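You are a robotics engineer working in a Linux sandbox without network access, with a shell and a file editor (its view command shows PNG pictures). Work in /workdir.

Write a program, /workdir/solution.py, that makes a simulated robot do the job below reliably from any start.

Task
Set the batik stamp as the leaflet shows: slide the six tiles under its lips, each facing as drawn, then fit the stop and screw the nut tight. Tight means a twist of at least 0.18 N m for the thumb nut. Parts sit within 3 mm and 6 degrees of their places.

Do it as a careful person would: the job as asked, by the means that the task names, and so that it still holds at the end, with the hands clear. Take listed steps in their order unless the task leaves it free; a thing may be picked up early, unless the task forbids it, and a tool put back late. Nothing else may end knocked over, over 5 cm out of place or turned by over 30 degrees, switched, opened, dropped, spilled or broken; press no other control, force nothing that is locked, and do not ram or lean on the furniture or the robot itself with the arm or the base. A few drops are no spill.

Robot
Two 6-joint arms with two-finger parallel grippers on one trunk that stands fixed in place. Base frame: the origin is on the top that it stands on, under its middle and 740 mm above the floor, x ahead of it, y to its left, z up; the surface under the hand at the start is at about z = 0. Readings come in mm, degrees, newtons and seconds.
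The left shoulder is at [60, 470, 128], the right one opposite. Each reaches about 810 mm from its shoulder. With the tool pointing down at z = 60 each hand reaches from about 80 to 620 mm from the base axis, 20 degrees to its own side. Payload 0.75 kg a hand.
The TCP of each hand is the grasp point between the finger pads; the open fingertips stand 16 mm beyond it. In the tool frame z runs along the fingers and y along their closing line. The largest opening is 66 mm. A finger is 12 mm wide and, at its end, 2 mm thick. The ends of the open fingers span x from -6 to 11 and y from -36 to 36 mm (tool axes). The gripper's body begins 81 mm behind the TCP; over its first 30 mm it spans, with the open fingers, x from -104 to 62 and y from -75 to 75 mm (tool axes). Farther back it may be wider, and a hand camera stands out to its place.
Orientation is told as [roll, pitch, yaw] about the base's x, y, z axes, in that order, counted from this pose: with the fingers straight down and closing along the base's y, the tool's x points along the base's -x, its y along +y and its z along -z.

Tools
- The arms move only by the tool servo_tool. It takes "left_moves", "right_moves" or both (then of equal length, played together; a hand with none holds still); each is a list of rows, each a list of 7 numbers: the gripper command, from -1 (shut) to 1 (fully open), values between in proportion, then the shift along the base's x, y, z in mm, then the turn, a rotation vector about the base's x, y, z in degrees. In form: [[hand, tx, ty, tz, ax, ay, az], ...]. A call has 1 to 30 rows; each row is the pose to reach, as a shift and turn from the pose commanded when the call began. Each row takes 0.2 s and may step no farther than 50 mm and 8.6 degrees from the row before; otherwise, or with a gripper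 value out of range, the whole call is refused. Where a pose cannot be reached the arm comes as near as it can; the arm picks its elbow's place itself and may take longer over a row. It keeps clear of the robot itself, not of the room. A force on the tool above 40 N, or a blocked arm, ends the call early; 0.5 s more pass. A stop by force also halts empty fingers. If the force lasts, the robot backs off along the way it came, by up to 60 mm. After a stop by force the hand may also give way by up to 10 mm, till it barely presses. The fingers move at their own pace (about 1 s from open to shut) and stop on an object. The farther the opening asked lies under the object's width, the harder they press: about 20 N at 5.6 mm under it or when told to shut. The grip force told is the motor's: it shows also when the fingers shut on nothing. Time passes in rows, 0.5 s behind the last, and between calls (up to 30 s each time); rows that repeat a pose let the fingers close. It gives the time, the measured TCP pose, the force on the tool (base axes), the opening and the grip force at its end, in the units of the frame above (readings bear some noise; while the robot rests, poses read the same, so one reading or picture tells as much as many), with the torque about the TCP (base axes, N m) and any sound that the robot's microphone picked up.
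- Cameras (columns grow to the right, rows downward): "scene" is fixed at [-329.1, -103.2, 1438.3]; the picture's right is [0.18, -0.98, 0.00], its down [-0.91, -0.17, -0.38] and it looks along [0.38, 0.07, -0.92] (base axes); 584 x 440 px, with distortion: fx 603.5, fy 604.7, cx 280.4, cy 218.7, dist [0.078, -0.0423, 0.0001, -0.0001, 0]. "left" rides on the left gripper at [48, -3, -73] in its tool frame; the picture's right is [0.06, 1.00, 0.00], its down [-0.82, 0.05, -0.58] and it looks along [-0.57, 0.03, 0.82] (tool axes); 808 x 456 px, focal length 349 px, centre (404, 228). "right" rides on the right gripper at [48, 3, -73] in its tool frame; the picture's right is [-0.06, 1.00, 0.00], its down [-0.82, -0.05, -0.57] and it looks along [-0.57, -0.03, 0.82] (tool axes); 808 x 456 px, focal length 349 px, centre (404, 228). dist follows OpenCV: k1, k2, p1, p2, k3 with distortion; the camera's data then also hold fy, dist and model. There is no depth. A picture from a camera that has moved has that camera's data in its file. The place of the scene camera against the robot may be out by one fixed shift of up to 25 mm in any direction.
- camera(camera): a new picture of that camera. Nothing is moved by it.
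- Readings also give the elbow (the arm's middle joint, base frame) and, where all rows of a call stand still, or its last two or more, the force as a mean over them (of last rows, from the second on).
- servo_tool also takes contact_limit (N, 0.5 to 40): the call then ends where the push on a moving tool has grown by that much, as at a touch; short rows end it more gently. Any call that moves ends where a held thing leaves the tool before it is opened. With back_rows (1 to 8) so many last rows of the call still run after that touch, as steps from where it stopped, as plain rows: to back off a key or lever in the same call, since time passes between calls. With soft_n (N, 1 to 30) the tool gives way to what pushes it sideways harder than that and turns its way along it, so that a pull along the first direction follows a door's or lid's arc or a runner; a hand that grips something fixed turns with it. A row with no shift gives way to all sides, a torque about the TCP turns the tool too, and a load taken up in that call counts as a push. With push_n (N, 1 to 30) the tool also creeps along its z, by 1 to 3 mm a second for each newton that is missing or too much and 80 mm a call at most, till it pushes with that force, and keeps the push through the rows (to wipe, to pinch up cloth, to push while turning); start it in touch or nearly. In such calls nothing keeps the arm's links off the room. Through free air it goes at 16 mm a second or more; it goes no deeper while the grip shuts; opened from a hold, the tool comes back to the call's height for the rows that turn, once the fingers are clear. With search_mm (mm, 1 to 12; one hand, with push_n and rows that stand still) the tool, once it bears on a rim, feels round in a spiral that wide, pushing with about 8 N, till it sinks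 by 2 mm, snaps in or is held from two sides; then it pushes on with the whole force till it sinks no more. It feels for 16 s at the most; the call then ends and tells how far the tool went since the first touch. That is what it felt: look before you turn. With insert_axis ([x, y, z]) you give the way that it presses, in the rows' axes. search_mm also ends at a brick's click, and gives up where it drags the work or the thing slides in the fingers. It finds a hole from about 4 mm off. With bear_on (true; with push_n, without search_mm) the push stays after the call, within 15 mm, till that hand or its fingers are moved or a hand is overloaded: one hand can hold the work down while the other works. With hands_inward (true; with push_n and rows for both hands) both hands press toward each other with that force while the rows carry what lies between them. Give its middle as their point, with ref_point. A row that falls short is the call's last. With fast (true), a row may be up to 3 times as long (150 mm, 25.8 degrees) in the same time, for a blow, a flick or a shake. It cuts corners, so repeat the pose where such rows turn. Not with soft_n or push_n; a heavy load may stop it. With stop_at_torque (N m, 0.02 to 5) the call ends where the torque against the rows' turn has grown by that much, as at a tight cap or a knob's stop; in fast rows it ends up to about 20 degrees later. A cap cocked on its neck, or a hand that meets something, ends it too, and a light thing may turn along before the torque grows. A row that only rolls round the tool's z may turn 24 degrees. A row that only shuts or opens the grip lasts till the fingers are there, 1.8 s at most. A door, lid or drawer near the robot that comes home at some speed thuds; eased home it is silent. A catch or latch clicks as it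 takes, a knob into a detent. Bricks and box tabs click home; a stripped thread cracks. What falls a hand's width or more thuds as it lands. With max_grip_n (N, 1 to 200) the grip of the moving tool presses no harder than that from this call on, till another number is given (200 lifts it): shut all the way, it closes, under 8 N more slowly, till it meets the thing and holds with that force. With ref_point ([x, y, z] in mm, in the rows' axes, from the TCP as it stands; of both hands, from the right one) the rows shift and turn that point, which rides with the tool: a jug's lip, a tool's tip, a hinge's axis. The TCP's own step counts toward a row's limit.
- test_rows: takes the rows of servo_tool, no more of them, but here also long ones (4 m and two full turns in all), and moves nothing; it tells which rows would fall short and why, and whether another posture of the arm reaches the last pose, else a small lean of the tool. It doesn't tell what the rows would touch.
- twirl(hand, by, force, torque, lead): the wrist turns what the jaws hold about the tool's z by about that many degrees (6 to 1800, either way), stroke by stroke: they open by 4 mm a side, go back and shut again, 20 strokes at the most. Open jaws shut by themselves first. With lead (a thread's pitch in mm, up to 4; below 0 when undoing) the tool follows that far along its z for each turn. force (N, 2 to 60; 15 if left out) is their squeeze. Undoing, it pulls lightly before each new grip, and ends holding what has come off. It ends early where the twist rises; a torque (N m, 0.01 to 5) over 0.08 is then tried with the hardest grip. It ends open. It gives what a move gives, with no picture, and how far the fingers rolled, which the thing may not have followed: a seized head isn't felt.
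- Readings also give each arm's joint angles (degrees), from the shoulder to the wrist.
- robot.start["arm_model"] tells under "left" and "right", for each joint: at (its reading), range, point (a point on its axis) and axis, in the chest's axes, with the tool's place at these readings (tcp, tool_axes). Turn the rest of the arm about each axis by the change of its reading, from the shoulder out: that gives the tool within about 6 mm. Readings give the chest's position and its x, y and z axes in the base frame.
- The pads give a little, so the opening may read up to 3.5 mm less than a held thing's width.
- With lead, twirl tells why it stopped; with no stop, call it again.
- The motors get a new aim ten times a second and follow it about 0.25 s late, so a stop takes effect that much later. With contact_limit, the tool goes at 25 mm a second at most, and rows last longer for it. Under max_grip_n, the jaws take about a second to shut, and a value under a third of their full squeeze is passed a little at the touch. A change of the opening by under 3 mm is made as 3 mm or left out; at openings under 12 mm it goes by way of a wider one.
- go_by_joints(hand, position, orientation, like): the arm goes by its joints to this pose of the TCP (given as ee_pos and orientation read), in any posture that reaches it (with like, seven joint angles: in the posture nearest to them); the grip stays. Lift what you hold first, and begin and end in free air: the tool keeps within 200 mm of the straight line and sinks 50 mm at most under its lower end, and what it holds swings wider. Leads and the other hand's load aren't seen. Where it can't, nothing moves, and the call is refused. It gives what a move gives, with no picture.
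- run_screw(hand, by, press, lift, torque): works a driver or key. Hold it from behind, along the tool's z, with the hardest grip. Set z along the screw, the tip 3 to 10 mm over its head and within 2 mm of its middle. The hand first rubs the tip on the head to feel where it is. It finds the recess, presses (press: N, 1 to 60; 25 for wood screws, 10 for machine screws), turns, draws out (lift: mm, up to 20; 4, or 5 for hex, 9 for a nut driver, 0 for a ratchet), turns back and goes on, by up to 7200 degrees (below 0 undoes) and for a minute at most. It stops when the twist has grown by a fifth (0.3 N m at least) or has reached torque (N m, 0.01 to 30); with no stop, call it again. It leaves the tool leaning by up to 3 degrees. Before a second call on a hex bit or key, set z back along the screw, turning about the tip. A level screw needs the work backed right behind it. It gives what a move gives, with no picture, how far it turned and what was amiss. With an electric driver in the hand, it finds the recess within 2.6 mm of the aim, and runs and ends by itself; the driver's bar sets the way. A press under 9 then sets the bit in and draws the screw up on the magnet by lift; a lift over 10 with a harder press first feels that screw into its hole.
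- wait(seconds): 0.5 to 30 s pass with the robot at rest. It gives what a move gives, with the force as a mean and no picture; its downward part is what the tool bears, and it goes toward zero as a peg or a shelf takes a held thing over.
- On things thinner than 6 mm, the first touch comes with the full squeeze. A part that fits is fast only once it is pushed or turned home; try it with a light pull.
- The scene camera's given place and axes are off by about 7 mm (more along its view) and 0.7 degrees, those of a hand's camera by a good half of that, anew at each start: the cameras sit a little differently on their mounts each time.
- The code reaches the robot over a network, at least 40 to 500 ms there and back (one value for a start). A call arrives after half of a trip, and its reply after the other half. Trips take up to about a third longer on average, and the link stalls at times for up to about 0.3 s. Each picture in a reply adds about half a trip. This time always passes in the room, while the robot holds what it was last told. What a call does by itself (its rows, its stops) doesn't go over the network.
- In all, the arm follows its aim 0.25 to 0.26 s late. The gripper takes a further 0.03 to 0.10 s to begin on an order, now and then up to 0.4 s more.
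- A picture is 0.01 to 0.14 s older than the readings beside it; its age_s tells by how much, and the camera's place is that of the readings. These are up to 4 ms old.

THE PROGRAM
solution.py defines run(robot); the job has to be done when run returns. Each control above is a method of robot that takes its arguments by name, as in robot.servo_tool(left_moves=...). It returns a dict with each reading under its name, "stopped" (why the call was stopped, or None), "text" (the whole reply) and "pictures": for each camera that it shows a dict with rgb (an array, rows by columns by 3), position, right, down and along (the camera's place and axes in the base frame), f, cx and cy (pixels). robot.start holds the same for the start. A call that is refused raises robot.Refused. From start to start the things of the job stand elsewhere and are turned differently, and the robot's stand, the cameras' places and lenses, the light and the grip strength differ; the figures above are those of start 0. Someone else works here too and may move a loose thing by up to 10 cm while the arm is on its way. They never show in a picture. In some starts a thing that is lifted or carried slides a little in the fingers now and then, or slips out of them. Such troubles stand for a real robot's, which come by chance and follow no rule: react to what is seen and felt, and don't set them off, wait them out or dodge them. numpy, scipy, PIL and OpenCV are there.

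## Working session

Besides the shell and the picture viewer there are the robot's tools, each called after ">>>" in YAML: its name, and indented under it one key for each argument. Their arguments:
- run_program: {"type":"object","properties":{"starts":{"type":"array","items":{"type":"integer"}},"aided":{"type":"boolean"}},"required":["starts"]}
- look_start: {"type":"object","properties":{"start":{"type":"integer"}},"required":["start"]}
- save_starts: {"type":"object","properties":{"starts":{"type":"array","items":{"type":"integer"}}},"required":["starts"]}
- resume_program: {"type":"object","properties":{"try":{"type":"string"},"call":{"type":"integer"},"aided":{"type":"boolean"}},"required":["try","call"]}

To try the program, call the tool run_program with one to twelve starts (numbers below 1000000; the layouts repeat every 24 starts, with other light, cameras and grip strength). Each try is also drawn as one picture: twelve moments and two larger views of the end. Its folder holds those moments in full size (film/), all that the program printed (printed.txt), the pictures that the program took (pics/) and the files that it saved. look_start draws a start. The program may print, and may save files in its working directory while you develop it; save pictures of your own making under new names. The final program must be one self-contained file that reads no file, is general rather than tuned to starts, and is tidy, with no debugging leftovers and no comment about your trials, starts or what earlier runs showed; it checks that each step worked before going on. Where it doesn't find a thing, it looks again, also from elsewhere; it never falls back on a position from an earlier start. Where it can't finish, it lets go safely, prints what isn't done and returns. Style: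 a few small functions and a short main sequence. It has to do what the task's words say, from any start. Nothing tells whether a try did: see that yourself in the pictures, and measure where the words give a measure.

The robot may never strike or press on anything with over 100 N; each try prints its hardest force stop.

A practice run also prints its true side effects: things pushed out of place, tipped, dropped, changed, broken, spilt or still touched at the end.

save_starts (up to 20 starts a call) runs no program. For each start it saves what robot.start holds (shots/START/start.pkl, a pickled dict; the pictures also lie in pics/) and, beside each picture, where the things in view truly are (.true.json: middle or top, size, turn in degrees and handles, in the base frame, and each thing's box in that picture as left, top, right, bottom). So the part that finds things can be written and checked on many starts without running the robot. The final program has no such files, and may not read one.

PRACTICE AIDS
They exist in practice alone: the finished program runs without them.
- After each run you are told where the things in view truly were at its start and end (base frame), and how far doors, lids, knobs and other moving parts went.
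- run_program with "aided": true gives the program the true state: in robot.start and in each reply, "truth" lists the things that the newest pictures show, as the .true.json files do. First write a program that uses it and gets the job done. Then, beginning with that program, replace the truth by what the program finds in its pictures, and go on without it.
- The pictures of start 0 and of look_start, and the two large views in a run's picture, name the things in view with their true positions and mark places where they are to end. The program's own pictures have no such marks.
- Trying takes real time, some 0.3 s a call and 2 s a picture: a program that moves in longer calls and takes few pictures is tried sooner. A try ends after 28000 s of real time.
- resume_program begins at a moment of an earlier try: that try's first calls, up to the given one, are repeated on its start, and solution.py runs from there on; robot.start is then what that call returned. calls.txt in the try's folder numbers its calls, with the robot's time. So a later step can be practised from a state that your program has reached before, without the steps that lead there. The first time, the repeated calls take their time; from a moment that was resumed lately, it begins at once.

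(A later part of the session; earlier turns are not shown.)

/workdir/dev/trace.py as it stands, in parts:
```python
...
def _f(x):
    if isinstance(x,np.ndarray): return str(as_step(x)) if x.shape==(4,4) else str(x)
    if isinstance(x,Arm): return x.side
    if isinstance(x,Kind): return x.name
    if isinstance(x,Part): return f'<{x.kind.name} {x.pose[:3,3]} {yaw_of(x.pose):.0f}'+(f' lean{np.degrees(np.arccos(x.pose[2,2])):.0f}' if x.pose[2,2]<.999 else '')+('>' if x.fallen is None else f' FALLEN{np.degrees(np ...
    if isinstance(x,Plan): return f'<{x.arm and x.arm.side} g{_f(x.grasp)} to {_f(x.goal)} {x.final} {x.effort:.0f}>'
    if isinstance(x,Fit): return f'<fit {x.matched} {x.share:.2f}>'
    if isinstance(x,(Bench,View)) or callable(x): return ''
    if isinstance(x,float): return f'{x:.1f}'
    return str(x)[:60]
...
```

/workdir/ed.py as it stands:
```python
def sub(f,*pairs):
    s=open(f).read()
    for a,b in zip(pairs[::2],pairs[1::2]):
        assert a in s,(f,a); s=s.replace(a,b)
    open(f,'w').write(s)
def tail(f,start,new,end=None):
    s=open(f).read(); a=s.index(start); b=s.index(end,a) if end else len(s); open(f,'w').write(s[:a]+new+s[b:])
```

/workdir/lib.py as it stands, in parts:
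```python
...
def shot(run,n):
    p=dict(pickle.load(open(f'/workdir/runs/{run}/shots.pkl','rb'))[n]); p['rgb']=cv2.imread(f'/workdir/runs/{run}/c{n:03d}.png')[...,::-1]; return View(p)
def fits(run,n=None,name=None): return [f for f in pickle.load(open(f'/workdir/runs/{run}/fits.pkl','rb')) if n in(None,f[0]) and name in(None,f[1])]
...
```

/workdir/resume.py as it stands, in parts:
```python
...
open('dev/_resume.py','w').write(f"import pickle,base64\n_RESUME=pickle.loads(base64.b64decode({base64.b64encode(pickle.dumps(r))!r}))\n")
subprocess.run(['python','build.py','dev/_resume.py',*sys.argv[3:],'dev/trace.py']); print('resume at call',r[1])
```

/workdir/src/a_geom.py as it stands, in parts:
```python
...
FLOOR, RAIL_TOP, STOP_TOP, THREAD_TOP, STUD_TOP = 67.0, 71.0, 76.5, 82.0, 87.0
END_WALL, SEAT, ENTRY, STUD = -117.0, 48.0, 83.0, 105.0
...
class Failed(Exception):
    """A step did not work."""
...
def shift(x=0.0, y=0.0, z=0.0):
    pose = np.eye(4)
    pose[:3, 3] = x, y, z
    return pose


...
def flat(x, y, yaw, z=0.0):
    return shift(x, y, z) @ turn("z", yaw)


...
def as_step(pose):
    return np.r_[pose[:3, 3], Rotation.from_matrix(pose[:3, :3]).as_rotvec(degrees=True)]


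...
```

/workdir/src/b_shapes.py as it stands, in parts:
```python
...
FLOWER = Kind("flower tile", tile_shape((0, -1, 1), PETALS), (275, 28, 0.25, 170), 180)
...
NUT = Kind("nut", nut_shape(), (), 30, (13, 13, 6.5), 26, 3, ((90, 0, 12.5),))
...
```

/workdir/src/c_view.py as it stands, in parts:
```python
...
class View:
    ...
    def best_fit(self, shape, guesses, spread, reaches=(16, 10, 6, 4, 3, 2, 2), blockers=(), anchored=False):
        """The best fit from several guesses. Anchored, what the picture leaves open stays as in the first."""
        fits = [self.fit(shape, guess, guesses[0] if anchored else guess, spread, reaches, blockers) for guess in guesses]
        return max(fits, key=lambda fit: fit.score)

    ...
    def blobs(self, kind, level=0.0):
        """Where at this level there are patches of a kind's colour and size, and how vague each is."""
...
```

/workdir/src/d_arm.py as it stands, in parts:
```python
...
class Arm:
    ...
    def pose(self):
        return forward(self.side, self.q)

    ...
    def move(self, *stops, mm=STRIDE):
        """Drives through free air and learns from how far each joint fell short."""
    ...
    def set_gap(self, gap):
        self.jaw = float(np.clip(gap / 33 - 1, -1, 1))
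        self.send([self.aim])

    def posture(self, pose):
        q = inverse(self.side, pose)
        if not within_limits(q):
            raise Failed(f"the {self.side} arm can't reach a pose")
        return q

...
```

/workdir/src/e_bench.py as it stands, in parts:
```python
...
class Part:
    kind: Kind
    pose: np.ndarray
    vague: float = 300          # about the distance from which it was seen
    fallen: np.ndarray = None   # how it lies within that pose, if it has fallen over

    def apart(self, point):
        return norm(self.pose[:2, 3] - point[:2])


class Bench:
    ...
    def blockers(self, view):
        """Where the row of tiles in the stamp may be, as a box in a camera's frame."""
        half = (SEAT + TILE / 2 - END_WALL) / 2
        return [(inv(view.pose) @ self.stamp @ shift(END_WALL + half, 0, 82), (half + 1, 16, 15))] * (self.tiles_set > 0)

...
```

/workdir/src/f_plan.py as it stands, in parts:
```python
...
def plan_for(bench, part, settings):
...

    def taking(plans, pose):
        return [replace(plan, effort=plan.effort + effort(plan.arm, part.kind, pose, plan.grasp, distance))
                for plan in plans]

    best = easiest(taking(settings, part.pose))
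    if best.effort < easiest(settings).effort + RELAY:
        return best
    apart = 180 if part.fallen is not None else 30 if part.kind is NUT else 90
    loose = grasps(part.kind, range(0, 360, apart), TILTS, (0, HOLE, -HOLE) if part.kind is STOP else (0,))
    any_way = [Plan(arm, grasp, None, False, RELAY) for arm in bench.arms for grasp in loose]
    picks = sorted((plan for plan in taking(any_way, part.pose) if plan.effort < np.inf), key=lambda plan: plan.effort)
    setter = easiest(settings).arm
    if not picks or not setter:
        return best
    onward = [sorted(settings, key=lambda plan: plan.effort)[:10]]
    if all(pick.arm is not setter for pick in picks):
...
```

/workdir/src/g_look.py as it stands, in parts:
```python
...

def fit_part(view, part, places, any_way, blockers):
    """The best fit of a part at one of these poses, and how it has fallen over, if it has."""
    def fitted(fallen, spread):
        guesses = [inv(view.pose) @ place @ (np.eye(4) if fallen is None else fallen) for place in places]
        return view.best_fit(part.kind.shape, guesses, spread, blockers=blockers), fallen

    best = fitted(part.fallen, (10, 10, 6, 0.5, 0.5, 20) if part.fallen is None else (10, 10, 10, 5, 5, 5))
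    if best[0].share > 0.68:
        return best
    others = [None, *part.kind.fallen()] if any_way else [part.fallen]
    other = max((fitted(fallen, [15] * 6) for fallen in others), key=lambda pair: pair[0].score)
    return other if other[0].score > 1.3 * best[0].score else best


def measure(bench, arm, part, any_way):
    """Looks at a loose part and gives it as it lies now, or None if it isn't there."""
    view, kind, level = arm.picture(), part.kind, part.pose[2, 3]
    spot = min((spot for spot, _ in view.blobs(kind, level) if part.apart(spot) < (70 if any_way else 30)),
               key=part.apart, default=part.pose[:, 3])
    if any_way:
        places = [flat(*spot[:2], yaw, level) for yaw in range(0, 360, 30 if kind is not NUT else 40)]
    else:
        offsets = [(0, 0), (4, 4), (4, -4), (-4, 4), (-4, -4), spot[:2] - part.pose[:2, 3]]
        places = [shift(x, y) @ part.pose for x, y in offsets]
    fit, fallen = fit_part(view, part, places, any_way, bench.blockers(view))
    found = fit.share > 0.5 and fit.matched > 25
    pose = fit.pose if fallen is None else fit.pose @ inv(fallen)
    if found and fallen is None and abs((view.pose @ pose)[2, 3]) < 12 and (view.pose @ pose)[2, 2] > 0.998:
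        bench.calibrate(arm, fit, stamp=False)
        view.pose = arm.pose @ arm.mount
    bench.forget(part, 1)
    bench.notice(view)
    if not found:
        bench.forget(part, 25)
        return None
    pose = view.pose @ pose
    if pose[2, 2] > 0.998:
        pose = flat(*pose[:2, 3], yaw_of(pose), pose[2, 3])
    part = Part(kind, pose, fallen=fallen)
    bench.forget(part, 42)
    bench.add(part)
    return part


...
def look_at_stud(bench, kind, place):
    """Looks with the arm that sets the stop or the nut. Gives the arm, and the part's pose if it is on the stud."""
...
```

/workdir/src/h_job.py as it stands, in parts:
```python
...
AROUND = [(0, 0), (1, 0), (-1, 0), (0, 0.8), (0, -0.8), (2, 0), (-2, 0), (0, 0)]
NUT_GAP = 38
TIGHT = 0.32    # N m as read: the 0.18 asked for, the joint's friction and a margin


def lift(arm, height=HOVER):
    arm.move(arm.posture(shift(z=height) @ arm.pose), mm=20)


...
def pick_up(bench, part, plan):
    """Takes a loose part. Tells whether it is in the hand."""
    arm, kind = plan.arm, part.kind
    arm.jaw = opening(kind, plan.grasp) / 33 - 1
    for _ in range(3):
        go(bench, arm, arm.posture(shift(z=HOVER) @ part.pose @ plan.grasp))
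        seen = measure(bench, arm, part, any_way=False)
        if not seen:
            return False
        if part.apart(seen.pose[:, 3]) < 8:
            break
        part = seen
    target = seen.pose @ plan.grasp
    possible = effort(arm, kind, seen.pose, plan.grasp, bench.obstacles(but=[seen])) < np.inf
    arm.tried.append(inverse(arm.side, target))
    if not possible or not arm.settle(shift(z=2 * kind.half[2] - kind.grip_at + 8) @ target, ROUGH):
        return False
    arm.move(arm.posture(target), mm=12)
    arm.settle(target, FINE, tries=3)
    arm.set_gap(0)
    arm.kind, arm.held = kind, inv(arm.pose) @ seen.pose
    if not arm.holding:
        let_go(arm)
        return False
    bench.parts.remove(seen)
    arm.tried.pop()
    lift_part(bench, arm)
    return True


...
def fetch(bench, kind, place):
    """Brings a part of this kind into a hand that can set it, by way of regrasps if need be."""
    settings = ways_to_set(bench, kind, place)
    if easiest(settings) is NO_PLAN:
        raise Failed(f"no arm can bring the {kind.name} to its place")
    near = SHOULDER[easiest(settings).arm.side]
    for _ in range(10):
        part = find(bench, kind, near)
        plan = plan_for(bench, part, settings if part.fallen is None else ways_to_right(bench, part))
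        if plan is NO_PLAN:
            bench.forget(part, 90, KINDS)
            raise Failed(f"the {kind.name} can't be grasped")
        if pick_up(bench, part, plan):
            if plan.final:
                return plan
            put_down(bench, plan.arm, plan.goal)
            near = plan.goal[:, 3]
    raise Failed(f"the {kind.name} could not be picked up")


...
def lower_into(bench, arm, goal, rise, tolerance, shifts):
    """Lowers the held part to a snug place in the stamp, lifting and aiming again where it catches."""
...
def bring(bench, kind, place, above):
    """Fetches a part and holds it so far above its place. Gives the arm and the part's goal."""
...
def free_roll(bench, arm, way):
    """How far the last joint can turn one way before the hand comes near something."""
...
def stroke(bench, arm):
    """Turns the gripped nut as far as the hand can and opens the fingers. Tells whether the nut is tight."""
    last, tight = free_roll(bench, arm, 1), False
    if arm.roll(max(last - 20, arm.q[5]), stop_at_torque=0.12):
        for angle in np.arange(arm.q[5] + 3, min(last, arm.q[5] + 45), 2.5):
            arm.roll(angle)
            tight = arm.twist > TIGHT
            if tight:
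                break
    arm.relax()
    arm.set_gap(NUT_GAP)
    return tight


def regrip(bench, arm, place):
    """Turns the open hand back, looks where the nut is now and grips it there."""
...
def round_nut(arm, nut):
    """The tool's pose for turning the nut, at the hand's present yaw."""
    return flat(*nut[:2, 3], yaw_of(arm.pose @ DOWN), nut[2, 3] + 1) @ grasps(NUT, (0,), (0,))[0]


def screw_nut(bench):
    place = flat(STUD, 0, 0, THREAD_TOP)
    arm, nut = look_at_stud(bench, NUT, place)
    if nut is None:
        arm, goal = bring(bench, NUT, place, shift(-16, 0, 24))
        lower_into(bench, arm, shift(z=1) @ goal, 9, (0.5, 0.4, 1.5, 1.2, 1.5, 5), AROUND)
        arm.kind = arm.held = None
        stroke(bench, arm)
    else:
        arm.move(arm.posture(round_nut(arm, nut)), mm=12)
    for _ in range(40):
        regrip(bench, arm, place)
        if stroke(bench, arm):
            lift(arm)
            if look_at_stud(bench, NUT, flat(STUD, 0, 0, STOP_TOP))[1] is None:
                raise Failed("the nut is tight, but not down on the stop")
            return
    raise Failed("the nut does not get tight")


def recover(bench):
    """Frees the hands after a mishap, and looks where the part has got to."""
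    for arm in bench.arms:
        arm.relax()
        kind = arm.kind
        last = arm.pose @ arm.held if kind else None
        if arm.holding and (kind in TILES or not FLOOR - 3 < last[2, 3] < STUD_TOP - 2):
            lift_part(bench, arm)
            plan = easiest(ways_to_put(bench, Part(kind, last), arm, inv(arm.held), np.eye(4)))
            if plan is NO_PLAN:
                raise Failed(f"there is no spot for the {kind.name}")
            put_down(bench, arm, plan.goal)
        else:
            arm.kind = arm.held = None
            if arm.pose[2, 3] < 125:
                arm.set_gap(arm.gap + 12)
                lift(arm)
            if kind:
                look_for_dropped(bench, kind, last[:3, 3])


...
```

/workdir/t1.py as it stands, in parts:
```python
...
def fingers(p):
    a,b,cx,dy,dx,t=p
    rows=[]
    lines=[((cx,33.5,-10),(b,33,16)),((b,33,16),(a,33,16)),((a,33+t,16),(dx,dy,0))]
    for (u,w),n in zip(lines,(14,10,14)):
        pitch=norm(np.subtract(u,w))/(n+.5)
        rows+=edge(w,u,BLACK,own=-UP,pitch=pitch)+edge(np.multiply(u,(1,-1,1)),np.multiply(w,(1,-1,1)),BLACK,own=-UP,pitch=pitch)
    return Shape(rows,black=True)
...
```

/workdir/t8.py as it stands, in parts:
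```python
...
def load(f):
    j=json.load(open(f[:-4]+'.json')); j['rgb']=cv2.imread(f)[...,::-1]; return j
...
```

```bash
cd /workdir && ls runs | tail -30; for s in 2 8; do echo == $s; cat runs/024_start$s/printed.txt; grep -n -E "DROP|RAISED|find |plan_for|pick_up|= measure|look_for|recover|put_down|sweep|set_tile" runs/024_start$s/trace.txt | cut -c1-200; done
```

```text
018_start80
018_start81
018_start82
018_start83
019_start73
020_start75
021_start74
022_start74
023_start84
023_start85
023_start86
023_start87
023_start88
023_start89
023_start90
023_start91
023_start92
023_start93
023_start94
023_start95
024_start0
024_start1
024_start10
024_start11
024_start12
024_start2
024_start3
024_start5
024_start7
024_start8
== 2
DROPPED side
Trouble in set_tile: provoked drop
Trouble in set_tile: the left arm did not get there (stopped in row 6 (left hand): the held thing left the tool; the commanded pose is now the measured one)
15: 13    32   sweep 
30: 35    72  set_tile  shoot tile 0
39: 37    77    = measure <shoot tile [484.5 -68.6  -2.6] -143 lean5>
40: 37    77   = find <shoot tile [484.5 -68.6  -2.6] -143 lean5>
41: 37    77   = plan_for <right g[  0.0   3.8  30.4 109.2 109.2 -31.3] to [500.0   0.0   0.0   0.0   0.0 135.0] False 97>
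45: 39    86    = measure <shoot tile [478.4 -68.7  -1.1] -144>
54: 44    96   = pick_up True
55: 44    96   put_down  right [500.0   0.0   0.0   0.0   0.0 135.0]
71: 53   114    = measure <shoot tile [501.7  -0.1   0.6] 133 lean5>
72: 53   114   = find <shoot tile [501.7  -0.1   0.6] 133 lean5>
73: 53   114   = plan_for <left g[   1.3   -0.0   30.0 -177.3    0.0   31.3] to [83.0  0.0 67.0  0.0  0.0  0.0] True 33>
78: 58   129    = measure <shoot tile [490.0   7.7  -0.3] 133>
82: 60   131    = measure <shoot tile [490.9   7.8  -0.3] 133>
93: 67   145   = pick_up True
165:100   198  set_tile  flower tile 0
168:102   202    = measure <flower tile [474.7 288.0   1.6] 167>
169:102   202   = find <flower tile [474.7 288.0   1.6] 167>
170:102   202   = plan_for <left g[  -3.0    0.0   28.0 -180.0    0.0    0.0] to [83.0  0.0 67.0  0.0  0.0  0.0] True 26>
174:104   206    = measure None
175:104   206   = pick_up False
179:108   218    = measure <flower tile [ 548.5 -204.4   -0.8] 61>
180:108   218   = find <flower tile [ 548.5 -204.4   -0.8] 61>
181:108   218   = plan_for <right g[  0.0   3.8  30.4 109.2 109.2 -31.3] to [500.0   0.0   0.0   0.0   0.0 135.0] False 115>
184:110   224    = measure <flower tile [ 543.9 -205.1   -0.4] 60>
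197:119   244   pick_up RAISED Failed('provoked drop')
198:119   244  recover 
201:122   249   put_down  right [ 470.0 -240.0    0.0    0.0    0.0    0.0]
210:130   266  set_tile  flower tile 0
213:132   269    = measure <flower tile [ 486.8 -236.9   -1.2] 1>
214:132   269   = find <flower tile [ 486.8 -236.9   -1.2] 1>
215:132   269   = plan_for <right g[  -0.0   -1.3   30.0 -116.4  116.4   20.5] to [500.0   0.0   0.0   0.0   0.0 -45.0] False 118>
218:134   276    = measure <flower tile [ 484.6 -235.9   -0.7] 1>
226:138   284   = pick_up True
227:138   284   put_down  right [500.0   0.0   0.0   0.0   0.0 -45.0]
247:151   309    = measure <flower tile [501.1   1.6   0.7] 135>
248:151   309   = find <flower tile [501.1   1.6   0.7] 135>
249:151   309   = plan_for <left g[   1.3   -0.0   30.0 -177.3    0.0   31.3] to [83.0  0.0 67.0  0.0  0.0  0.0] True 57>
253:156   324    = measure <flower tile [490.6   4.2   0.3] 135>
256:158   327    = measure <flower tile [490.4   4.4   0.1] 135>
266:164   340   = pick_up True
268:165   342  set_tile RAISED Failed('the left arm did not get there (stopped in row 6 (left hand): the held thing left the tool; the commanded pose is now the measured one)')
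269:165   342  recover 
270:166   343   look_for_dropped  flower tile [435.7  65.9 138.7]
279:168   346    = measure None
288:170   349    = measure None
297:172   353    = measure <flower tile [476.8  48.2  -5.8] 38 FALLEN103>
298:173   355  set_tile  flower tile 0
301:175   358    = measure <flower tile [527.2 214.1   0.8] -8>
302:175   358   = find <flower tile [527.2 214.1   0.8] -8>
303:175   358   = plan_for <left g[  3.0   0.0  28.0   0.0 180.0   0.0] to [ 83.0   0.0  67.0   0.0   0.0 180.0] True 26>
306:177   361    = measure <flower tile [527.3 214.1   1.0] -8>
317:184   375   = pick_up True
392:216   426  set_tile  fish tile 0
393:216   426  set_tile  fish tile 180
394:216   426  set_tile  flower tile 0
395:216   426  set_tile  shoot tile 180
== 8
DROPPED high
Trouble in set_tile: provoked drop
15: 13    25   sweep 
30: 35    58  set_tile  shoot tile 0
33: 37    62    = measure <shoot tile [275.4 131.0   0.2] -90>
34: 37    62   = find <shoot tile [275.4 131.0   0.2] -90>
35: 37    62   = plan_for <left g[  3.0   0.0  28.0   0.0 180.0   0.0] to [83.0  0.0 67.0  0.0  0.0  0.0] True 16>
38: 39    65    = measure <shoot tile [275.5 131.1   1.3] -91>
46: 43    72   = pick_up True
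103: 71   110  set_tile  flower tile 0
113: 74   119    = measure <flower tile [  24.5 -307.6   -7.3] 102 lean8 FALLEN90>
114: 74   119   = find <flower tile [  24.5 -307.6   -7.3] 102 lean8 FALLEN90>
115: 74   119   = plan_for <right g[  10.6    0.0   26.1   -0.0 -135.0   -0.0] to [  20.0 -219.5   13.6   54.3  -54.3   77.6] False 24>
119: 76   123    = measure None
120: 76   123   = pick_up False
124: 79   131    = measure <flower tile [113.5 296.6   0.2] 74>
125: 79   131   = find <flower tile [113.5 296.6   0.2] 74>
126: 79   131   = plan_for <left g[  -3.0    0.0   28.0 -180.0    0.0    0.0] to [ 83.0   0.0  67.0   0.0   0.0 180.0] True 38>
129: 81   134    = measure <flower tile [112.9 297.0   1.5] 73>
139: 88   146   pick_up RAISED Failed('provoked drop')
140: 88   146  recover 
141: 89   146   look_for_dropped  flower tile [115.5 296.3 170.9]
150: 91   149    = measure None
151: 91   149    sweep 
165:115   188  set_tile  flower tile 0
174:117   191    = measure <flower tile [  22.0 -305.0   -6.6] 103 FALLEN103>
175:117   191   = find <flower tile [  22.0 -305.0   -6.6] 103 FALLEN103>
176:117   191   = plan_for <right g[  10.6    0.0   26.1   -0.0 -135.0   -0.0] to [  20.0 -219.5   13.6   54.3  -54.3   77.6] False 26>
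180:119   196    = measure <flower tile [  23.1 -315.6   -6.1] 103 lean6 FALLEN103>
184:121   198    = measure <flower tile [  23.6 -316.5   -6.0] 103 lean7 FALLEN103>
185:121   198   = pick_up False
188:123   201    = measure <flower tile [  22.7 -305.0   -5.3] 102 FALLEN103>
189:123   201   = find <flower tile [  22.7 -305.0   -5.3] 102 FALLEN103>
190:123   201   = plan_for <right g[   9.3    0.0   27.0   -0.0 -145.0   -0.0] to [  11.7 -274.8   13.6   18.3  -68.3   26.1] False 27>
193:125   205    = measure <flower tile [  22.4 -311.6   -6.9] 103 FALLEN103>
202:130   213   = pick_up True
203:130   213   put_down  right [  11.7 -274.8   13.6   18.3  -68.3   26.1]
219:139   232    = measure None
228:141   234    = measure <flower tile [ -15.1 -283.0  -10.8] -148 lean8 FALLEN103>
229:141   234   = find <flower tile [ -15.1 -283.0  -10.8] -148 lean8 FALLEN103>
230:141   234   = plan_for <right g[  10.6    0.0   26.1   -0.0 -135.0   -0.0] to [  20.0 -219.5   13.6   54.3  -54.3   77.6] False 26>
233:143   242    = measure <flower tile [ -12.2 -282.4   -9.2] -150 lean5 FALLEN103>
243:149   251   = pick_up True
244:149   251   put_down  right [  20.0 -219.5   13.6   54.3  -54.3   77.6]
254:159   269    = measure <flower tile [  19.3 -244.6   -0.4] 3>
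255:159   269   = find <flower tile [  19.3 -244.6   -0.4] 3>
256:159   269   = plan_for <right g[  -3.0    0.0   28.0 -180.0    0.0    0.0] to [83.0  0.0 67.0  0.0  0.0  0.0] True 23>
259:161   273    = measure <flower tile [  19.7 -244.9   -0.0] 3>
270:168   284   = pick_up True
312:185   308  set_tile  fish tile 0
313:185   308  set_tile  fish tile 180
314:185   308  set_tile  flower tile 0
315:185   308  set_tile  shoot tile 180
```

```bash
cd /workdir && ls runs/024_start8 | head -30; sed -n 28,33p runs/024_start8/trace.txt | cut -c1-400; sed -n 103,120p runs/024_start8/trace.txt | cut -c1-200; python -c "
import pickle
L=pickle.load(open('layouts.pkl','rb'));print(L[8])"; python ov.py 024_start8 1 2 74 76 117 132; cat ov.py
```

```text
c003.png
c006.png
c007.png
c009.png
c012.png
c015.png
c017.png
c019.png
c021.png
c023.png
c026.png
c028.png
c030.png
c032.png
c034.png
c037.png
c039.png
c045.png
c048.png
c050.png
c059.png
c063.png
c066.png
c068.png
c074.png
c076.png
c079.png
c081.png
c091.png
c094.png
 35    58  = survey [  0.2  -0.7   0.4  -2.2  -1.1  -0.3  -0.1  -0.5   0.6   0.8   0.1  -0.4 143.7 102.1 269.3] <flower tile [114.7 301.8   0.0] 0> <shoot tile [274.0 140.0   0.0] 0> <shoot tile [197.4 274.9   0.0] 0> <fish tile [ 17.3 237.0   0.0] 0> <nut [244.9 -81.5   0.0] 0> <fish tile [ 153.9 -115.7    0.0] 0> <stop [ 144.5 -225.5    0.0] 0> <flower tile [  22.4 -301.4    0.0] 0>
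 35    58  CKPT 1
 35    58  set_tile  shoot tile 0
 36    62    move 1 [-31.98  44.61  -0.02  -0.02 -43.95   0.06] short [ 0.35  0.49 -0.61 -0.04 -0.01  0.14] play [0.20 0.24 0.14 0.14 0.12 0.13]
 37    62     fit shoot tile <fit 185 0.75> [ -0.5  -0.6   0.5  -0.0  -0.1 -90.1]
 37    62    = measure <shoot tile [275.4 131.0   0.2] -90>
 71   110  set_tile  flower tile 0
 72   115    move 1 [ 53.46 -49.88  12.52   0.62  37.00 -12.74] short [-0.35  1.08  0.40 -0.05 -0.42 -0.44] play [0.09 0.46 0.45 0.22 0.28 0.23]
 73   119    move 1 [ 77.54   0.27  31.67   0.07 -32.26  -0.05] short [-0.03 -0.29 -0.01 -0.21 -0.02  0.08] play [0.20 0.24 0.12 0.06 0.13 0.07]
 74   119     fit flower tile <fit 73 0.25> [ -0.8   3.5  -2.8   0.2  -0.2 103.0]
 74   119     fit flower tile <fit 73 0.25> [ -0.9   3.5  -2.3   0.6  -0.2 103.1]
 74   119     fit flower tile <fit 98 0.70> [   9.1   -9.8   17.6 -101.8   -9.1    2.1]
 74   119     fit flower tile <fit 98 0.70> [ -9.1   9.8  17.6 101.8   9.1   2.1]
 74   119     fit flower tile <fit 70 0.44> [ -9.6 -10.0  20.2  -7.0 107.7  -6.5]
 74   119     fit flower tile <fit 70 0.44> [   9.6   10.0   20.2    7.0 -107.7   -6.5]
 74   119     fit flower tile <fit 48 0.30> [  -0.7   -0.4    3.7   -7.1   -0.6 -102.1]
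 74   119    = measure <flower tile [  24.5 -307.6   -7.3] 102 lean8 FALLEN90>
 74   119   = find <flower tile [  24.5 -307.6   -7.3] 102 lean8 FALLEN90>
 74   119   = plan_for <right g[  10.6    0.0   26.1   -0.0 -135.0   -0.0] to [  20.0 -219.5   13.6   54.3  -54.3   77.6] False 24>
 75   123    move 1 [ 2.40 39.22 -3.35 -2.10  2.59  5.79] short [-0.01  0.62 -0.91  0.06  0.50  0.01] play [0.20 0.24 0.12 0.06 0.13 0.07]
 76   123     fit flower tile <fit 66 0.25> [-6.9  0.1  5.6 -1.1 -4.0  2.8]
 76   123     fit flower tile <fit 60 0.45> [-4.9 -1.7 -1.2 -3.5 11.7 -6.7]
 76   123    = measure None
 76   123   = pick_up False
[('fish', 11.0, 235.0, -58.0), ('fish', 150.0, -115.0, -118.0), ('flower', 22.0, -306.0, -167.0), ('flower', 109.0, 297.0, 74.0), ('leaflet', 446.0, 104.0, -82.0), ('nut', 240.0, -80.0, -133.0), ('shoot', 192.0, 271.0, -76.0), ('shoot', 274.0, 132.0, -89.0), ('stamp', 140.0, 100.0, -90.0), ('stop', 141.0, -225.0, -125.0)]
# ov.py RUN scale cols calls... : pictures with the last fits of each call drawn in
from lib import *
import sys
run,sc,cols=sys.argv[1],float(sys.argv[2]),int(sys.argv[3]); ims=[]
SH={'stamp':STAMP,'mouth':MOUTH,'fingers':FINGERS,**{k.name:k.shape for k in KINDS}}
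for n in map(int,sys.argv[4:]):
    v=shot(run,n); im=np.clip(255*(np.clip(v.rgb[...,::-1],0,255)/255)**.85,0,255).astype('u1').copy()
    last={f[1]:f for f in fits(run,n)}
    for name,f in last.items():
        if name in SH: draw(v,SH[name],f[2],im,col=(0,255,0) if name in('stamp','mouth') else (255,255,0),blockers=f[3])
    im=im[:,130:680]; im=cv2.resize(im,None,fx=sc,fy=sc,interpolation=cv2.INTER_CUBIC); cv2.putText(im,str(n),(5,18),0,.6,(0,0,255),2); ims.append(im)
while len(ims)%cols: ims.append(0*ims[0])
cv2.imwrite('v/a.png',np.vstack([np.hstack(ims[k:k+cols]) for k in range(0,len(ims),cols)]))Traceback (most recent call last):
  File "/workdir/ov.py", line 7, in <module>
    v=shot(run,n); im=np.clip(255*(np.clip(v.rgb[...,::-1],0,255)/255)**.85,0,255).astype('u1').copy()
  File "/workdir/lib.py", line 11, in shot
    p=dict(pickle.load(open(f'/workdir/runs/{run}/shots.pkl','rb'))[n]); p['rgb']=cv2.imread(f'/workdir/runs/{run}/c{n:03d}.png')[...,::-1]; return View(p)
           ~~~~~~~~~~~~~~~~~~~~~~~~~~~~~~~~~~~~~~~~~~~~~~~~~~~~~~~~^^^
KeyError: 132
```

```bash
cd /workdir && python ov.py 024_start8 1 2 74 76 117 141; ls runs/024_start8/*.png | tail -3; ls runs/024_start8 | grep -v '^c[0-9]'
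```

```text
runs/024_start8/c180.png
runs/024_start8/c182.png
runs/024_start8/film.png
calls.txt
ckpt0.pkl
ckpt1.pkl
ckpt2.pkl
ckpt3.pkl
ckpt7.pkl
ckpt8.pkl
film
film.png
fits.pkl
pics
printed.txt
shots.pkl
solution.py
trace.txt
```

View /workdir/v/a.png

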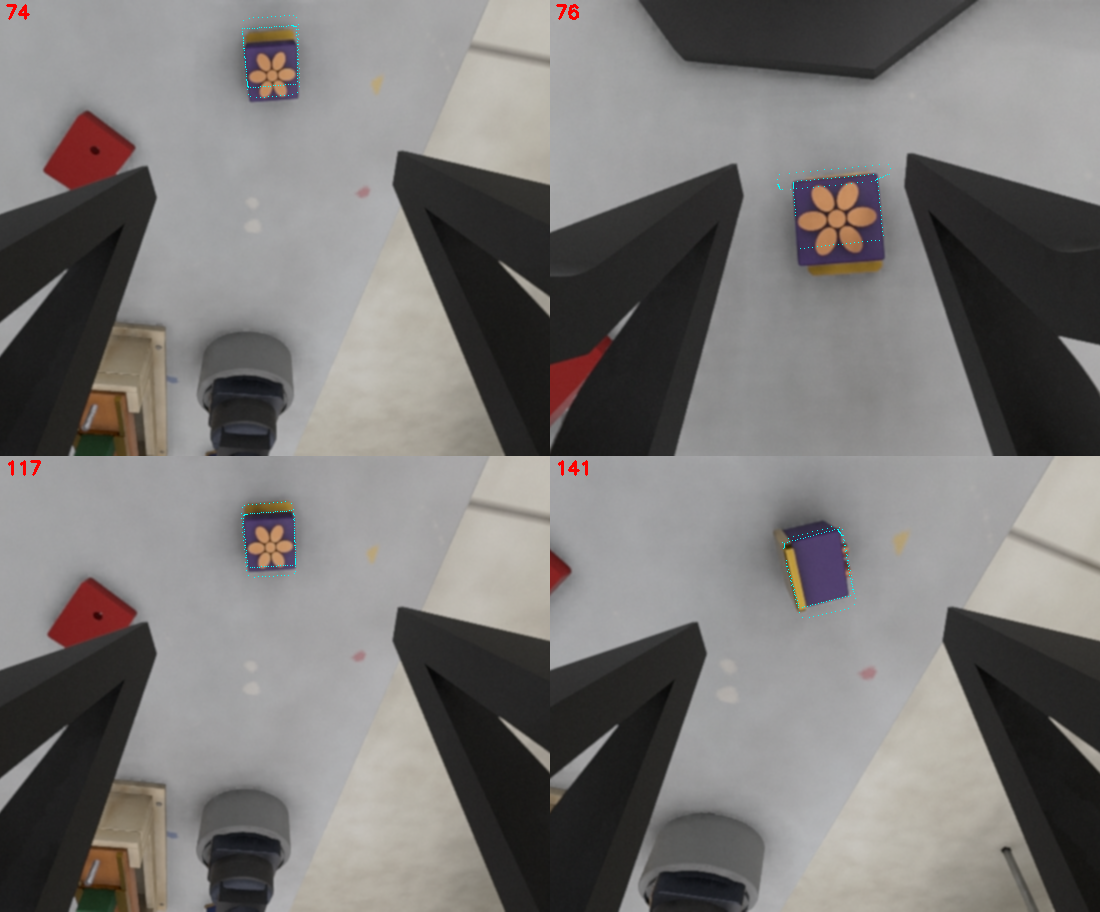

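```bash
cd /workdir && cat lib.py; cat > t18.py <<'E'
from lib import *
np.set_printoptions(precision=1,suppress=True)
run='024_start8'
for n in (74,117):
    v=shot(run,n); v.pose=fits(run,n)[0][4]
    sp=[s for s,_ in v.blobs(FLOWER)]; print(n,sp, v.pose[:3,3])
    for yaw in range(0,180,30):
        g=inv(v.pose)@flat(*sp[0][:2],yaw)
        f=v.best_fit(FLOWER.shape,[g],(10,10,6,.5,.5,20)); print(yaw,f.matched,round(f.share,2),as_step(v.pose@f.pose))
    for d in (-6,-3,0,3,6):
        g=inv(v.pose)@flat(sp[0][0],sp[0][1]+d,13)
        f=v.best_fit(FLOWER.shape,[g],(10,10,6,.5,.5,20)); print('d',d,f.matched,round(f.share,2),as_step(v.pose@f.pose))
E
OMP_NUM_THREADS=1 python t18.py
```

```text
import glob,pickle,json
exec(''.join(open(f).read() for f in sorted(glob.glob('/workdir/src/[a-y]_*.py'))))
np.set_printoptions(precision=2,suppress=True,linewidth=200,sign=' ',floatmode='fixed')
def rd(r,h):
    T=shift(*r[h+'_ee_pos']); T[:3,:3]=Rotation.from_euler('xyz',r[h+'_orientation'],degrees=True).as_matrix(); return T@DOWN
def draw(v,shape,M,im=None,sc=1,col=(0,255,0),blockers=()):
    if im is None: im=cv2.resize(np.clip(v.rgb[...,::-1],0,255).astype('u1'),None,fx=sc,fy=sc,interpolation=cv2.INTER_CUBIC)
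    for u in v.pixels(apply(M,shape.points[v.in_sight(shape,M,blockers)])): cv2.circle(im,tuple(np.rint((u+.5)*sc-.5).astype(int).tolist()),1 if sc>1 else 0,col,-1)
    return im
def shot(run,n):
    p=dict(pickle.load(open(f'/workdir/runs/{run}/shots.pkl','rb'))[n]); p['rgb']=cv2.imread(f'/workdir/runs/{run}/c{n:03d}.png')[...,::-1]; return View(p)
def fits(run,n=None,name=None): return [f for f in pickle.load(open(f'/workdir/runs/{run}/fits.pkl','rb')) if n in(None,f[0]) and name in(None,f[1])]
class _R:
    def __init__(s): s.start=pickle.load(open('/workdir/shots/0/start.pkl','rb'))
def bench_at(run,k):
    f=f'/workdir/runs/{run}/ckpt{k}.pkl'
    index,calls,d,arms=pickle.load(open(f,'rb')); b=Bench(_R())
    b.state[:]=d.pop('state'); b.parts=[Part(KINDS[p[0]],*p[1:]) for p in d.pop('parts')]; vars(b).update(d)
    for a,s in zip(b.arms,arms): vars(a).update(s); a.kind=None if a.kind is None else KINDS[a.kind]
    return b
74 [array([  23.5, -313.8,   17.4])] [  28.4 -347.7  238.8]
0 49 0.17 [  23.8 -315.2   -2.2    0.0   -0.0   12.7]
30 35 0.12 [  22.4 -312.8    1.7   -0.0    0.0   34.3]
60 45 0.15 [  22.6 -311.4    1.4    0.0    0.0   42.8]
90 73 0.25 [  22.7 -310.3   -2.8    0.2   -0.2  103.0]
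120 72 0.25 [  22.6 -310.3   -2.9    0.2   -0.1  103.0]
150 39 0.13 [  23.9 -311.2    0.3    0.0   -0.0  161.6]
d -6 45 0.16 [  24.6 -319.4   -2.2    0.0   -0.0   12.1]
d -3 57 0.2 [  24.1 -316.7   -2.8   -0.1   -0.0   13.4]
d 0 52 0.18 [  24.0 -316.5   -2.2   -0.0    0.0   12.8]
d 3 213 0.73 [  21.6 -306.0   -2.5    0.3    0.1   12.9]
d 6 212 0.73 [  21.6 -306.0   -2.5    0.3    0.1   12.9]
117 [array([  24.0, -313.4,   17.4])] [  29.4 -358.6  240.1]
0 50 0.17 [  24.1 -315.1   -2.6    0.0   -0.0   13.5]
30 49 0.17 [  24.1 -314.9   -2.5   -0.1   -0.0   14.2]
60 46 0.16 [  22.6 -311.3    2.4   -0.0   -0.0   43.1]
90 74 0.25 [  22.8 -309.4   -3.2    0.2   -0.2  103.1]
120 76 0.26 [  22.8 -309.4   -3.3    0.2   -0.1  103.2]
150 44 0.15 [  24.4 -310.7    0.8   -0.1    0.1  162.8]
d -6 49 0.17 [  25.4 -320.7   -3.2   -0.0   -0.0   13.1]
d -3 56 0.19 [  24.1 -315.4   -2.5    0.0    0.0   13.0]
d 0 54 0.18 [  24.1 -315.1   -2.6   -0.0    0.0   13.7]
d 3 219 0.75 [  21.8 -305.1   -2.7    0.3    0.1   12.9]
d 6 218 0.75 [  21.8 -305.1   -2.7    0.3    0.1   12.8]
```

```bash
cd /workdir && grep -c FALLEN runs/0{18,23,24}_start*/trace.txt | grep -v ':0'; echo; grep -h -B1 "= measure" runs/0{18,23}_start*/trace.txt | grep " fit " | awk '{for(i=1;i<=NF;i++) if($i=="<fit") print $(i+2)}' | tr -d '>' | sort -n | awk '{b=int($1*20)/20; c[b]++} END{for(k in c) print k,c[k]}' | sort -n; grep -c "measure None" runs/0{18,23}_start*/trace.txt | tr '\n' ' '
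```

```text
runs/024_start2/trace.txt:1
runs/024_start8/trace.txt:12

0 6
0.45 1
0.5 2
0.55 10
0.6 14
0.65 18
0.7 101
0.75 100
0.8 111
0.85 88
0.9 57
0.95 48
1 10
runs/018_start72/trace.txt:1 runs/018_start73/trace.txt:0 runs/018_start74/trace.txt:0 runs/018_start75/trace.txt:0 runs/018_start76/trace.txt:1 runs/018_start77/trace.txt:0 runs/018_start78/trace.txt:0 runs/018_start79/trace.txt:0 runs/018_start80/trace.txt:1 runs/018_start81/trace.txt:0 runs/018_start82/trace.txt:0 runs/018_start83/trace.txt:1 runs/023_start84/trace.txt:0 runs/023_start85/trace.txt:0 runs/023_start86/trace.txt:0 runs/023_start87/trace.txt:0 runs/023_start88/trace.txt:1 runs/023_start89/trace.txt:0 runs/023_start90/trace.txt:0 runs/023_start91/trace.txt:0 runs/023_start92/trace.txt:1 runs/023_start93/trace.txt:0 runs/023_start94/trace.txt:0 runs/023_start95/trace.txt:1 
```

```bash
cd /workdir && cat ed.py && cat > /tmp/e1.py <<'E'
import sys; sys.path.insert(0,'/workdir')
from ed import *
tail('src/g_look.py','def fit_part(','''def fit_part(view, kind, places, ways, blockers):
    """The best fit of a part near these poses, and in which of the ways it lies. The first is likeliest."""
    def fitted(fallen, places, spread):
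        guesses = [inv(view.pose) @ place @ (np.eye(4) if fallen is None else fallen) for place in places]
        return view.best_fit(kind.shape, guesses, spread, blockers=blockers), fallen

    around = [shift(*step) @ place for step in ((0, 0), (7, 0), (-7, 0), (0, 7), (0, -7)) for place in places]
    for poses in (places, around):
        best = fitted(ways[0], poses, (10, 10, 6, 0.5, 0.5, 20) if ways[0] is None else (10, 10, 10, 5, 5, 5))
        if best[0].share > 0.68:
            return best
    other = max((fitted(fallen, around, [15] * 6) for fallen in ways), key=lambda pair: pair[0].score)
    return other if other[0].score > 1.3 * best[0].score else best


''','def measure(')
sub('src/g_look.py','''    fit, fallen = fit_part(view, part, places, any_way, bench.blockers(view))
''','''    ways = [None, *kind.fallen()] if any_way else [part.fallen]
    fit, fallen = fit_part(view, kind, places, ways, bench.blockers(view))
''')
sub('src/h_job.py','''TIGHT = 0.32    # N m as read: the 0.18 asked for, the joint's friction and a margin
''','''# Twists as read, in N m: the 0.18 asked for plus the joint's friction and noise, and that with a margin.
FIRM, TIGHT = 0.26, 0.32
''','''    """Turns the gripped nut as far as the hand can and opens the fingers. Tells whether the nut is tight."""
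    last, tight = free_roll(bench, arm, 1), False
''','''    """Turns the gripped nut as far as the hand can and opens the fingers. Gives the greatest twist."""
    last, twist = free_roll(bench, arm, 1), 0.0
''','''            tight = arm.twist > TIGHT
            if tight:
                break
''','''            twist = max(twist, arm.twist)
            if twist > TIGHT:
                break
''','''    arm.set_gap(NUT_GAP)
    return tight
''','''    arm.set_gap(NUT_GAP)
    return twist
''')
tail('src/h_job.py','def screw_nut(','''def tighten(bench, arm, place):
    """Turns the nut stroke by stroke. A weak grip slips on it early, so three firm strokes count as tight too."""
    twists = []
    while max(twists, default=0) < TIGHT and sum(twist > FIRM for twist in twists) < 3:
        if len(twists) > 40:
            raise Failed("the nut does not get tight")
        regrip(bench, arm, place)
        twists.append(stroke(bench, arm))
    lift(arm)


def screw_nut(bench):
    place = flat(STUD, 0, 0, THREAD_TOP)
    arm, nut = look_at_stud(bench, NUT, place)
    if nut is None:
        arm, goal = bring(bench, NUT, place, shift(-16, 0, 24))
        lower_into(bench, arm, shift(z=1) @ goal, 9, (0.5, 0.4, 1.5, 1.2, 1.5, 5), AROUND)
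        arm.kind = arm.held = None
        stroke(bench, arm)
    else:
        arm.move(arm.posture(round_nut(arm, nut)), mm=12)
    tighten(bench, arm, place)
    if look_at_stud(bench, NUT, flat(STUD, 0, 0, STOP_TOP))[1] is None:
        raise Failed("the nut is tight, but not down on the stop")


''','def recover(')
E
python /tmp/e1.py && cat > t18.py <<'E'
from lib import *
import time
np.set_printoptions(precision=1,suppress=True)
for run,n in (('024_start8',74),('024_start8',117),('024_start8',141),('024_start2',172)):
    v=shot(run,n); v.pose=fits(run,n)[0][4]
    for s,_ in v.blobs(FLOWER):
        t=time.time()
        f,fl=fit_part(v,FLOWER,[flat(*s[:2],y) for y in range(0,360,30)],[None,*FLOWER.fallen()],())
        print(run,n,s,f.matched,round(f.share,2),as_step(v.pose@f.pose),None if fl is None else as_step(fl),round(time.time()-t,1))
E
OMP_NUM_THREADS=1 python t18.py; grep -h "= roll" runs/023_start93/trace.txt | awk '{for(i=1;i<=NF;i++) if($i=="twist") printf "%s ",$(i+1)}'; echo; for r in runs/0{18,23}_start*; do grep -h "= roll" $r/trace.txt | tail -1 | awk '{printf "%s ",$NF}'; done
```

```text
def sub(f,*pairs):
    s=open(f).read()
    for a,b in zip(pairs[::2],pairs[1::2]):
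        assert a in s,(f,a); s=s.replace(a,b)
    open(f,'w').write(s)
def tail(f,start,new,end=None):
    s=open(f).read(); a=s.index(start); b=s.index(end,a) if end else len(s); open(f,'w').write(s[:a]+new+s[b:])
024_start8 74 [  23.5 -313.8   17.4] 213 0.73 [  21.6 -306.0   -2.6    0.3    0.1   12.9] None 0.8
024_start8 117 [  24.0 -313.4   17.4] 218 0.75 [  21.8 -305.1   -2.7    0.3    0.0   12.8] None 0.7
024_start8 141 [ -11.8 -288.2   17.4] 102 0.64 [  -1.2 -273.8    2.7   91.5  -44.8  -50.0] [-14.1   0.0  20.3  78.7  78.7  62.6] 3.7
024_start2 172 [ 477.0   55.1   17.4] 82 0.6 [ 466.1   39.5   14.7   54.0  109.4   85.8] [-14.1   0.0  20.3  78.7  78.7  62.6] 3.7
024_start2 172 [ 514.0  202.9   17.4] 47 0.68 [ 513.9  193.4   31.8  -11.6 -130.9 -115.8] [-14.1   0.0  20.3  78.7  78.7  62.6] 3.2
0.06 -0.01 0.04 -0.01 0.05 -0.05 0.00 -0.05 -0.00 -0.03 0.01 -0.03 0.07 0.04 -0.21 0.13 0.26 0.26 0.29 0.31 0.21 0.31 0.29 0.17 0.13 0.11 0.09 0.20 0.18 0.18 0.18 -0.03 -0.03 -0.09 0.21 0.28 0.24 0.23 0.12 0.17 0.17 0.17 0.21 0.23 0.21 0.14 -0.01 0.00 0.03 0.11 0.02 0.02 -0.10 0.30 0.24 0.26 0.22 0.23 0.20 0.10 0.14 0.07 0.07 0.12 0.24 0.23 0.24 0.25 0.23 0.16 0.02 -0.20 0.18 0.29 0.35 
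29.2 27.9 33.5 27.3 33.0 33.2 32.6 21.3 32.6 26.9 32.5 27.1 32.3 25.2 28.0 32.9 25.0 23.5 20.2 32.8 22.6 
```

```bash
cd /workdir && cat > /tmp/e2.py <<'E'
import sys; sys.path.insert(0,'/workdir')
from ed import *
tail('src/g_look.py','def fit_part(','''def fit_part(view, kind, places, falls, blockers):
    """The best fit of a part near these poses, and by which of the falls it lies there, if by any."""
    def fitted(fallen, places, spread):
        guesses = [inv(view.pose) @ place @ (np.eye(4) if fallen is None else fallen) for place in places]
        return view.best_fit(kind.shape, guesses, spread, blockers=blockers), fallen

    around = [shift(*step) @ place for step in ((0, 0), (7, 0), (-7, 0), (0, 7), (0, -7)) for place in places]
    for poses in (places, around):
        best = fitted(None, poses, (10, 10, 6, 0.5, 0.5, 20))
        if best[0].share > 0.68:
            return best
    other = max((fitted(fallen, around, [15] * 6) for fallen in (None, *falls)), key=lambda pair: pair[0].score)
    return other if other[0].score > 1.3 * best[0].score else best


''','def measure(')
sub('src/g_look.py','''    ways = [None, *kind.fallen()] if any_way else [part.fallen]
    fit, fallen = fit_part(view, kind, places, ways, bench.blockers(view))
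''','''    fit, fallen = fit_part(view, kind, places, kind.fallen() if any_way else [], bench.blockers(view))
''')
sub('src/h_job.py','''        seen = measure(bench, arm, part, any_way=False)
        if not seen:
''','''        seen = measure(bench, arm, part, any_way=not part.upright)
        if not seen or seen.upright != part.upright:
''','settings if part.fallen is None else','settings if part.upright else')
sub('src/e_bench.py','''    fallen: np.ndarray = None   # how it lies within that pose, if it has fallen over
''','''    upright: bool = True        # if not, it has fallen over toward the pose's x
''')
sub('src/g_look.py','Part(kind, pose, fallen=fallen)','Part(kind, pose, upright=fallen is None)')
sub('src/f_plan.py','180 if part.fallen is not None else 30','180 if not part.upright else 30')
sub('dev/trace.py',"('>' if x.fallen is None else f' FALLEN{np.degrees(np.arccos(x.fallen[2,2])):.0f}>')","('>' if x.upright else ' FALLEN>')")
E
python /tmp/e2.py && grep -n "fallen" src/*.py sim.py | cut -c1-150; python build.py dev/trace.py && python -m pyflakes solution.py 2>&1 | head; cat summ.py
```

```text
src/b_shapes.py:106:    def fallen(self):
src/b_shapes.py:107:        """Its poses when it has fallen over toward x, each from a lean, a spin and its middle's height."""
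src/e_bench.py:9:    upright: bool = True        # if not, it has fallen over toward the pose's x
src/f_plan.py:90:    """The arms and grasps with which a fallen part can be tipped most of the way back."""
src/g_look.py:91:    def fitted(fallen, places, spread):
src/g_look.py:92:        guesses = [inv(view.pose) @ place @ (np.eye(4) if fallen is None else fallen) for place in places]
src/g_look.py:93:        return view.best_fit(kind.shape, guesses, spread, blockers=blockers), fallen
src/g_look.py:100:    other = max((fitted(fallen, around, [15] * 6) for fallen in (None, *falls)), key=lambda pair: pair[0].score)
src/g_look.py:114:    fit, fallen = fit_part(view, kind, places, kind.fallen() if any_way else [], bench.blockers(view))
src/g_look.py:116:    pose = fit.pose if fallen is None else fit.pose @ inv(fallen)
src/g_look.py:117:    if found and fallen is None and abs((view.pose @ pose)[2, 3]) < 12 and (view.pose @ pose)[2, 2] > 0.998:
src/g_look.py:128:    part = Part(kind, pose, upright=fallen is None)
python3.13: No module named pyflakes
# summ.py RUNPREFIX: troubles and key numbers per start
import sys,glob,re
for d in sorted(glob.glob(f'/workdir/runs/{sys.argv[1]}_*'),key=lambda d:int(d.split('start')[1])):
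    L=open(d+'/trace.txt').read().split('\n'); L=[l for l in L if l]
    ck=[l.split()[-1] for l in L if 'CKPT' in l]
    tw=[l for l in L if '= roll' in l]; tw=[float(re.search(r'twist (\S+)',l)[1]) for l in tw]
    n=lambda s: sum(s in l for l in L)
    print(d.split('/')[-1],'layout',int(d.split('start')[1])%24,'t',L[-1].split()[1],'ck',ck[-1],'picks',n('pick_up True'),'/',n('pick_up False'),'presses',n('= press_down'),'strokes',n('= stroke'),'twist',max(tw,default=0),'|',open(d+'/printed.txt').read().count('Not done') and 'NOT DONE' or 'ok')
    step=''
    for l in L:
        if 'CKPT' in l: step=l.split()[-1]
        if 'RAISED' in l or 'REFUSED' in l: print('    ',step,re.sub(r'\s+',' ',l.replace('RAISED Failed','').replace('; the commanded pose is now the measured one',''))[:150])
```

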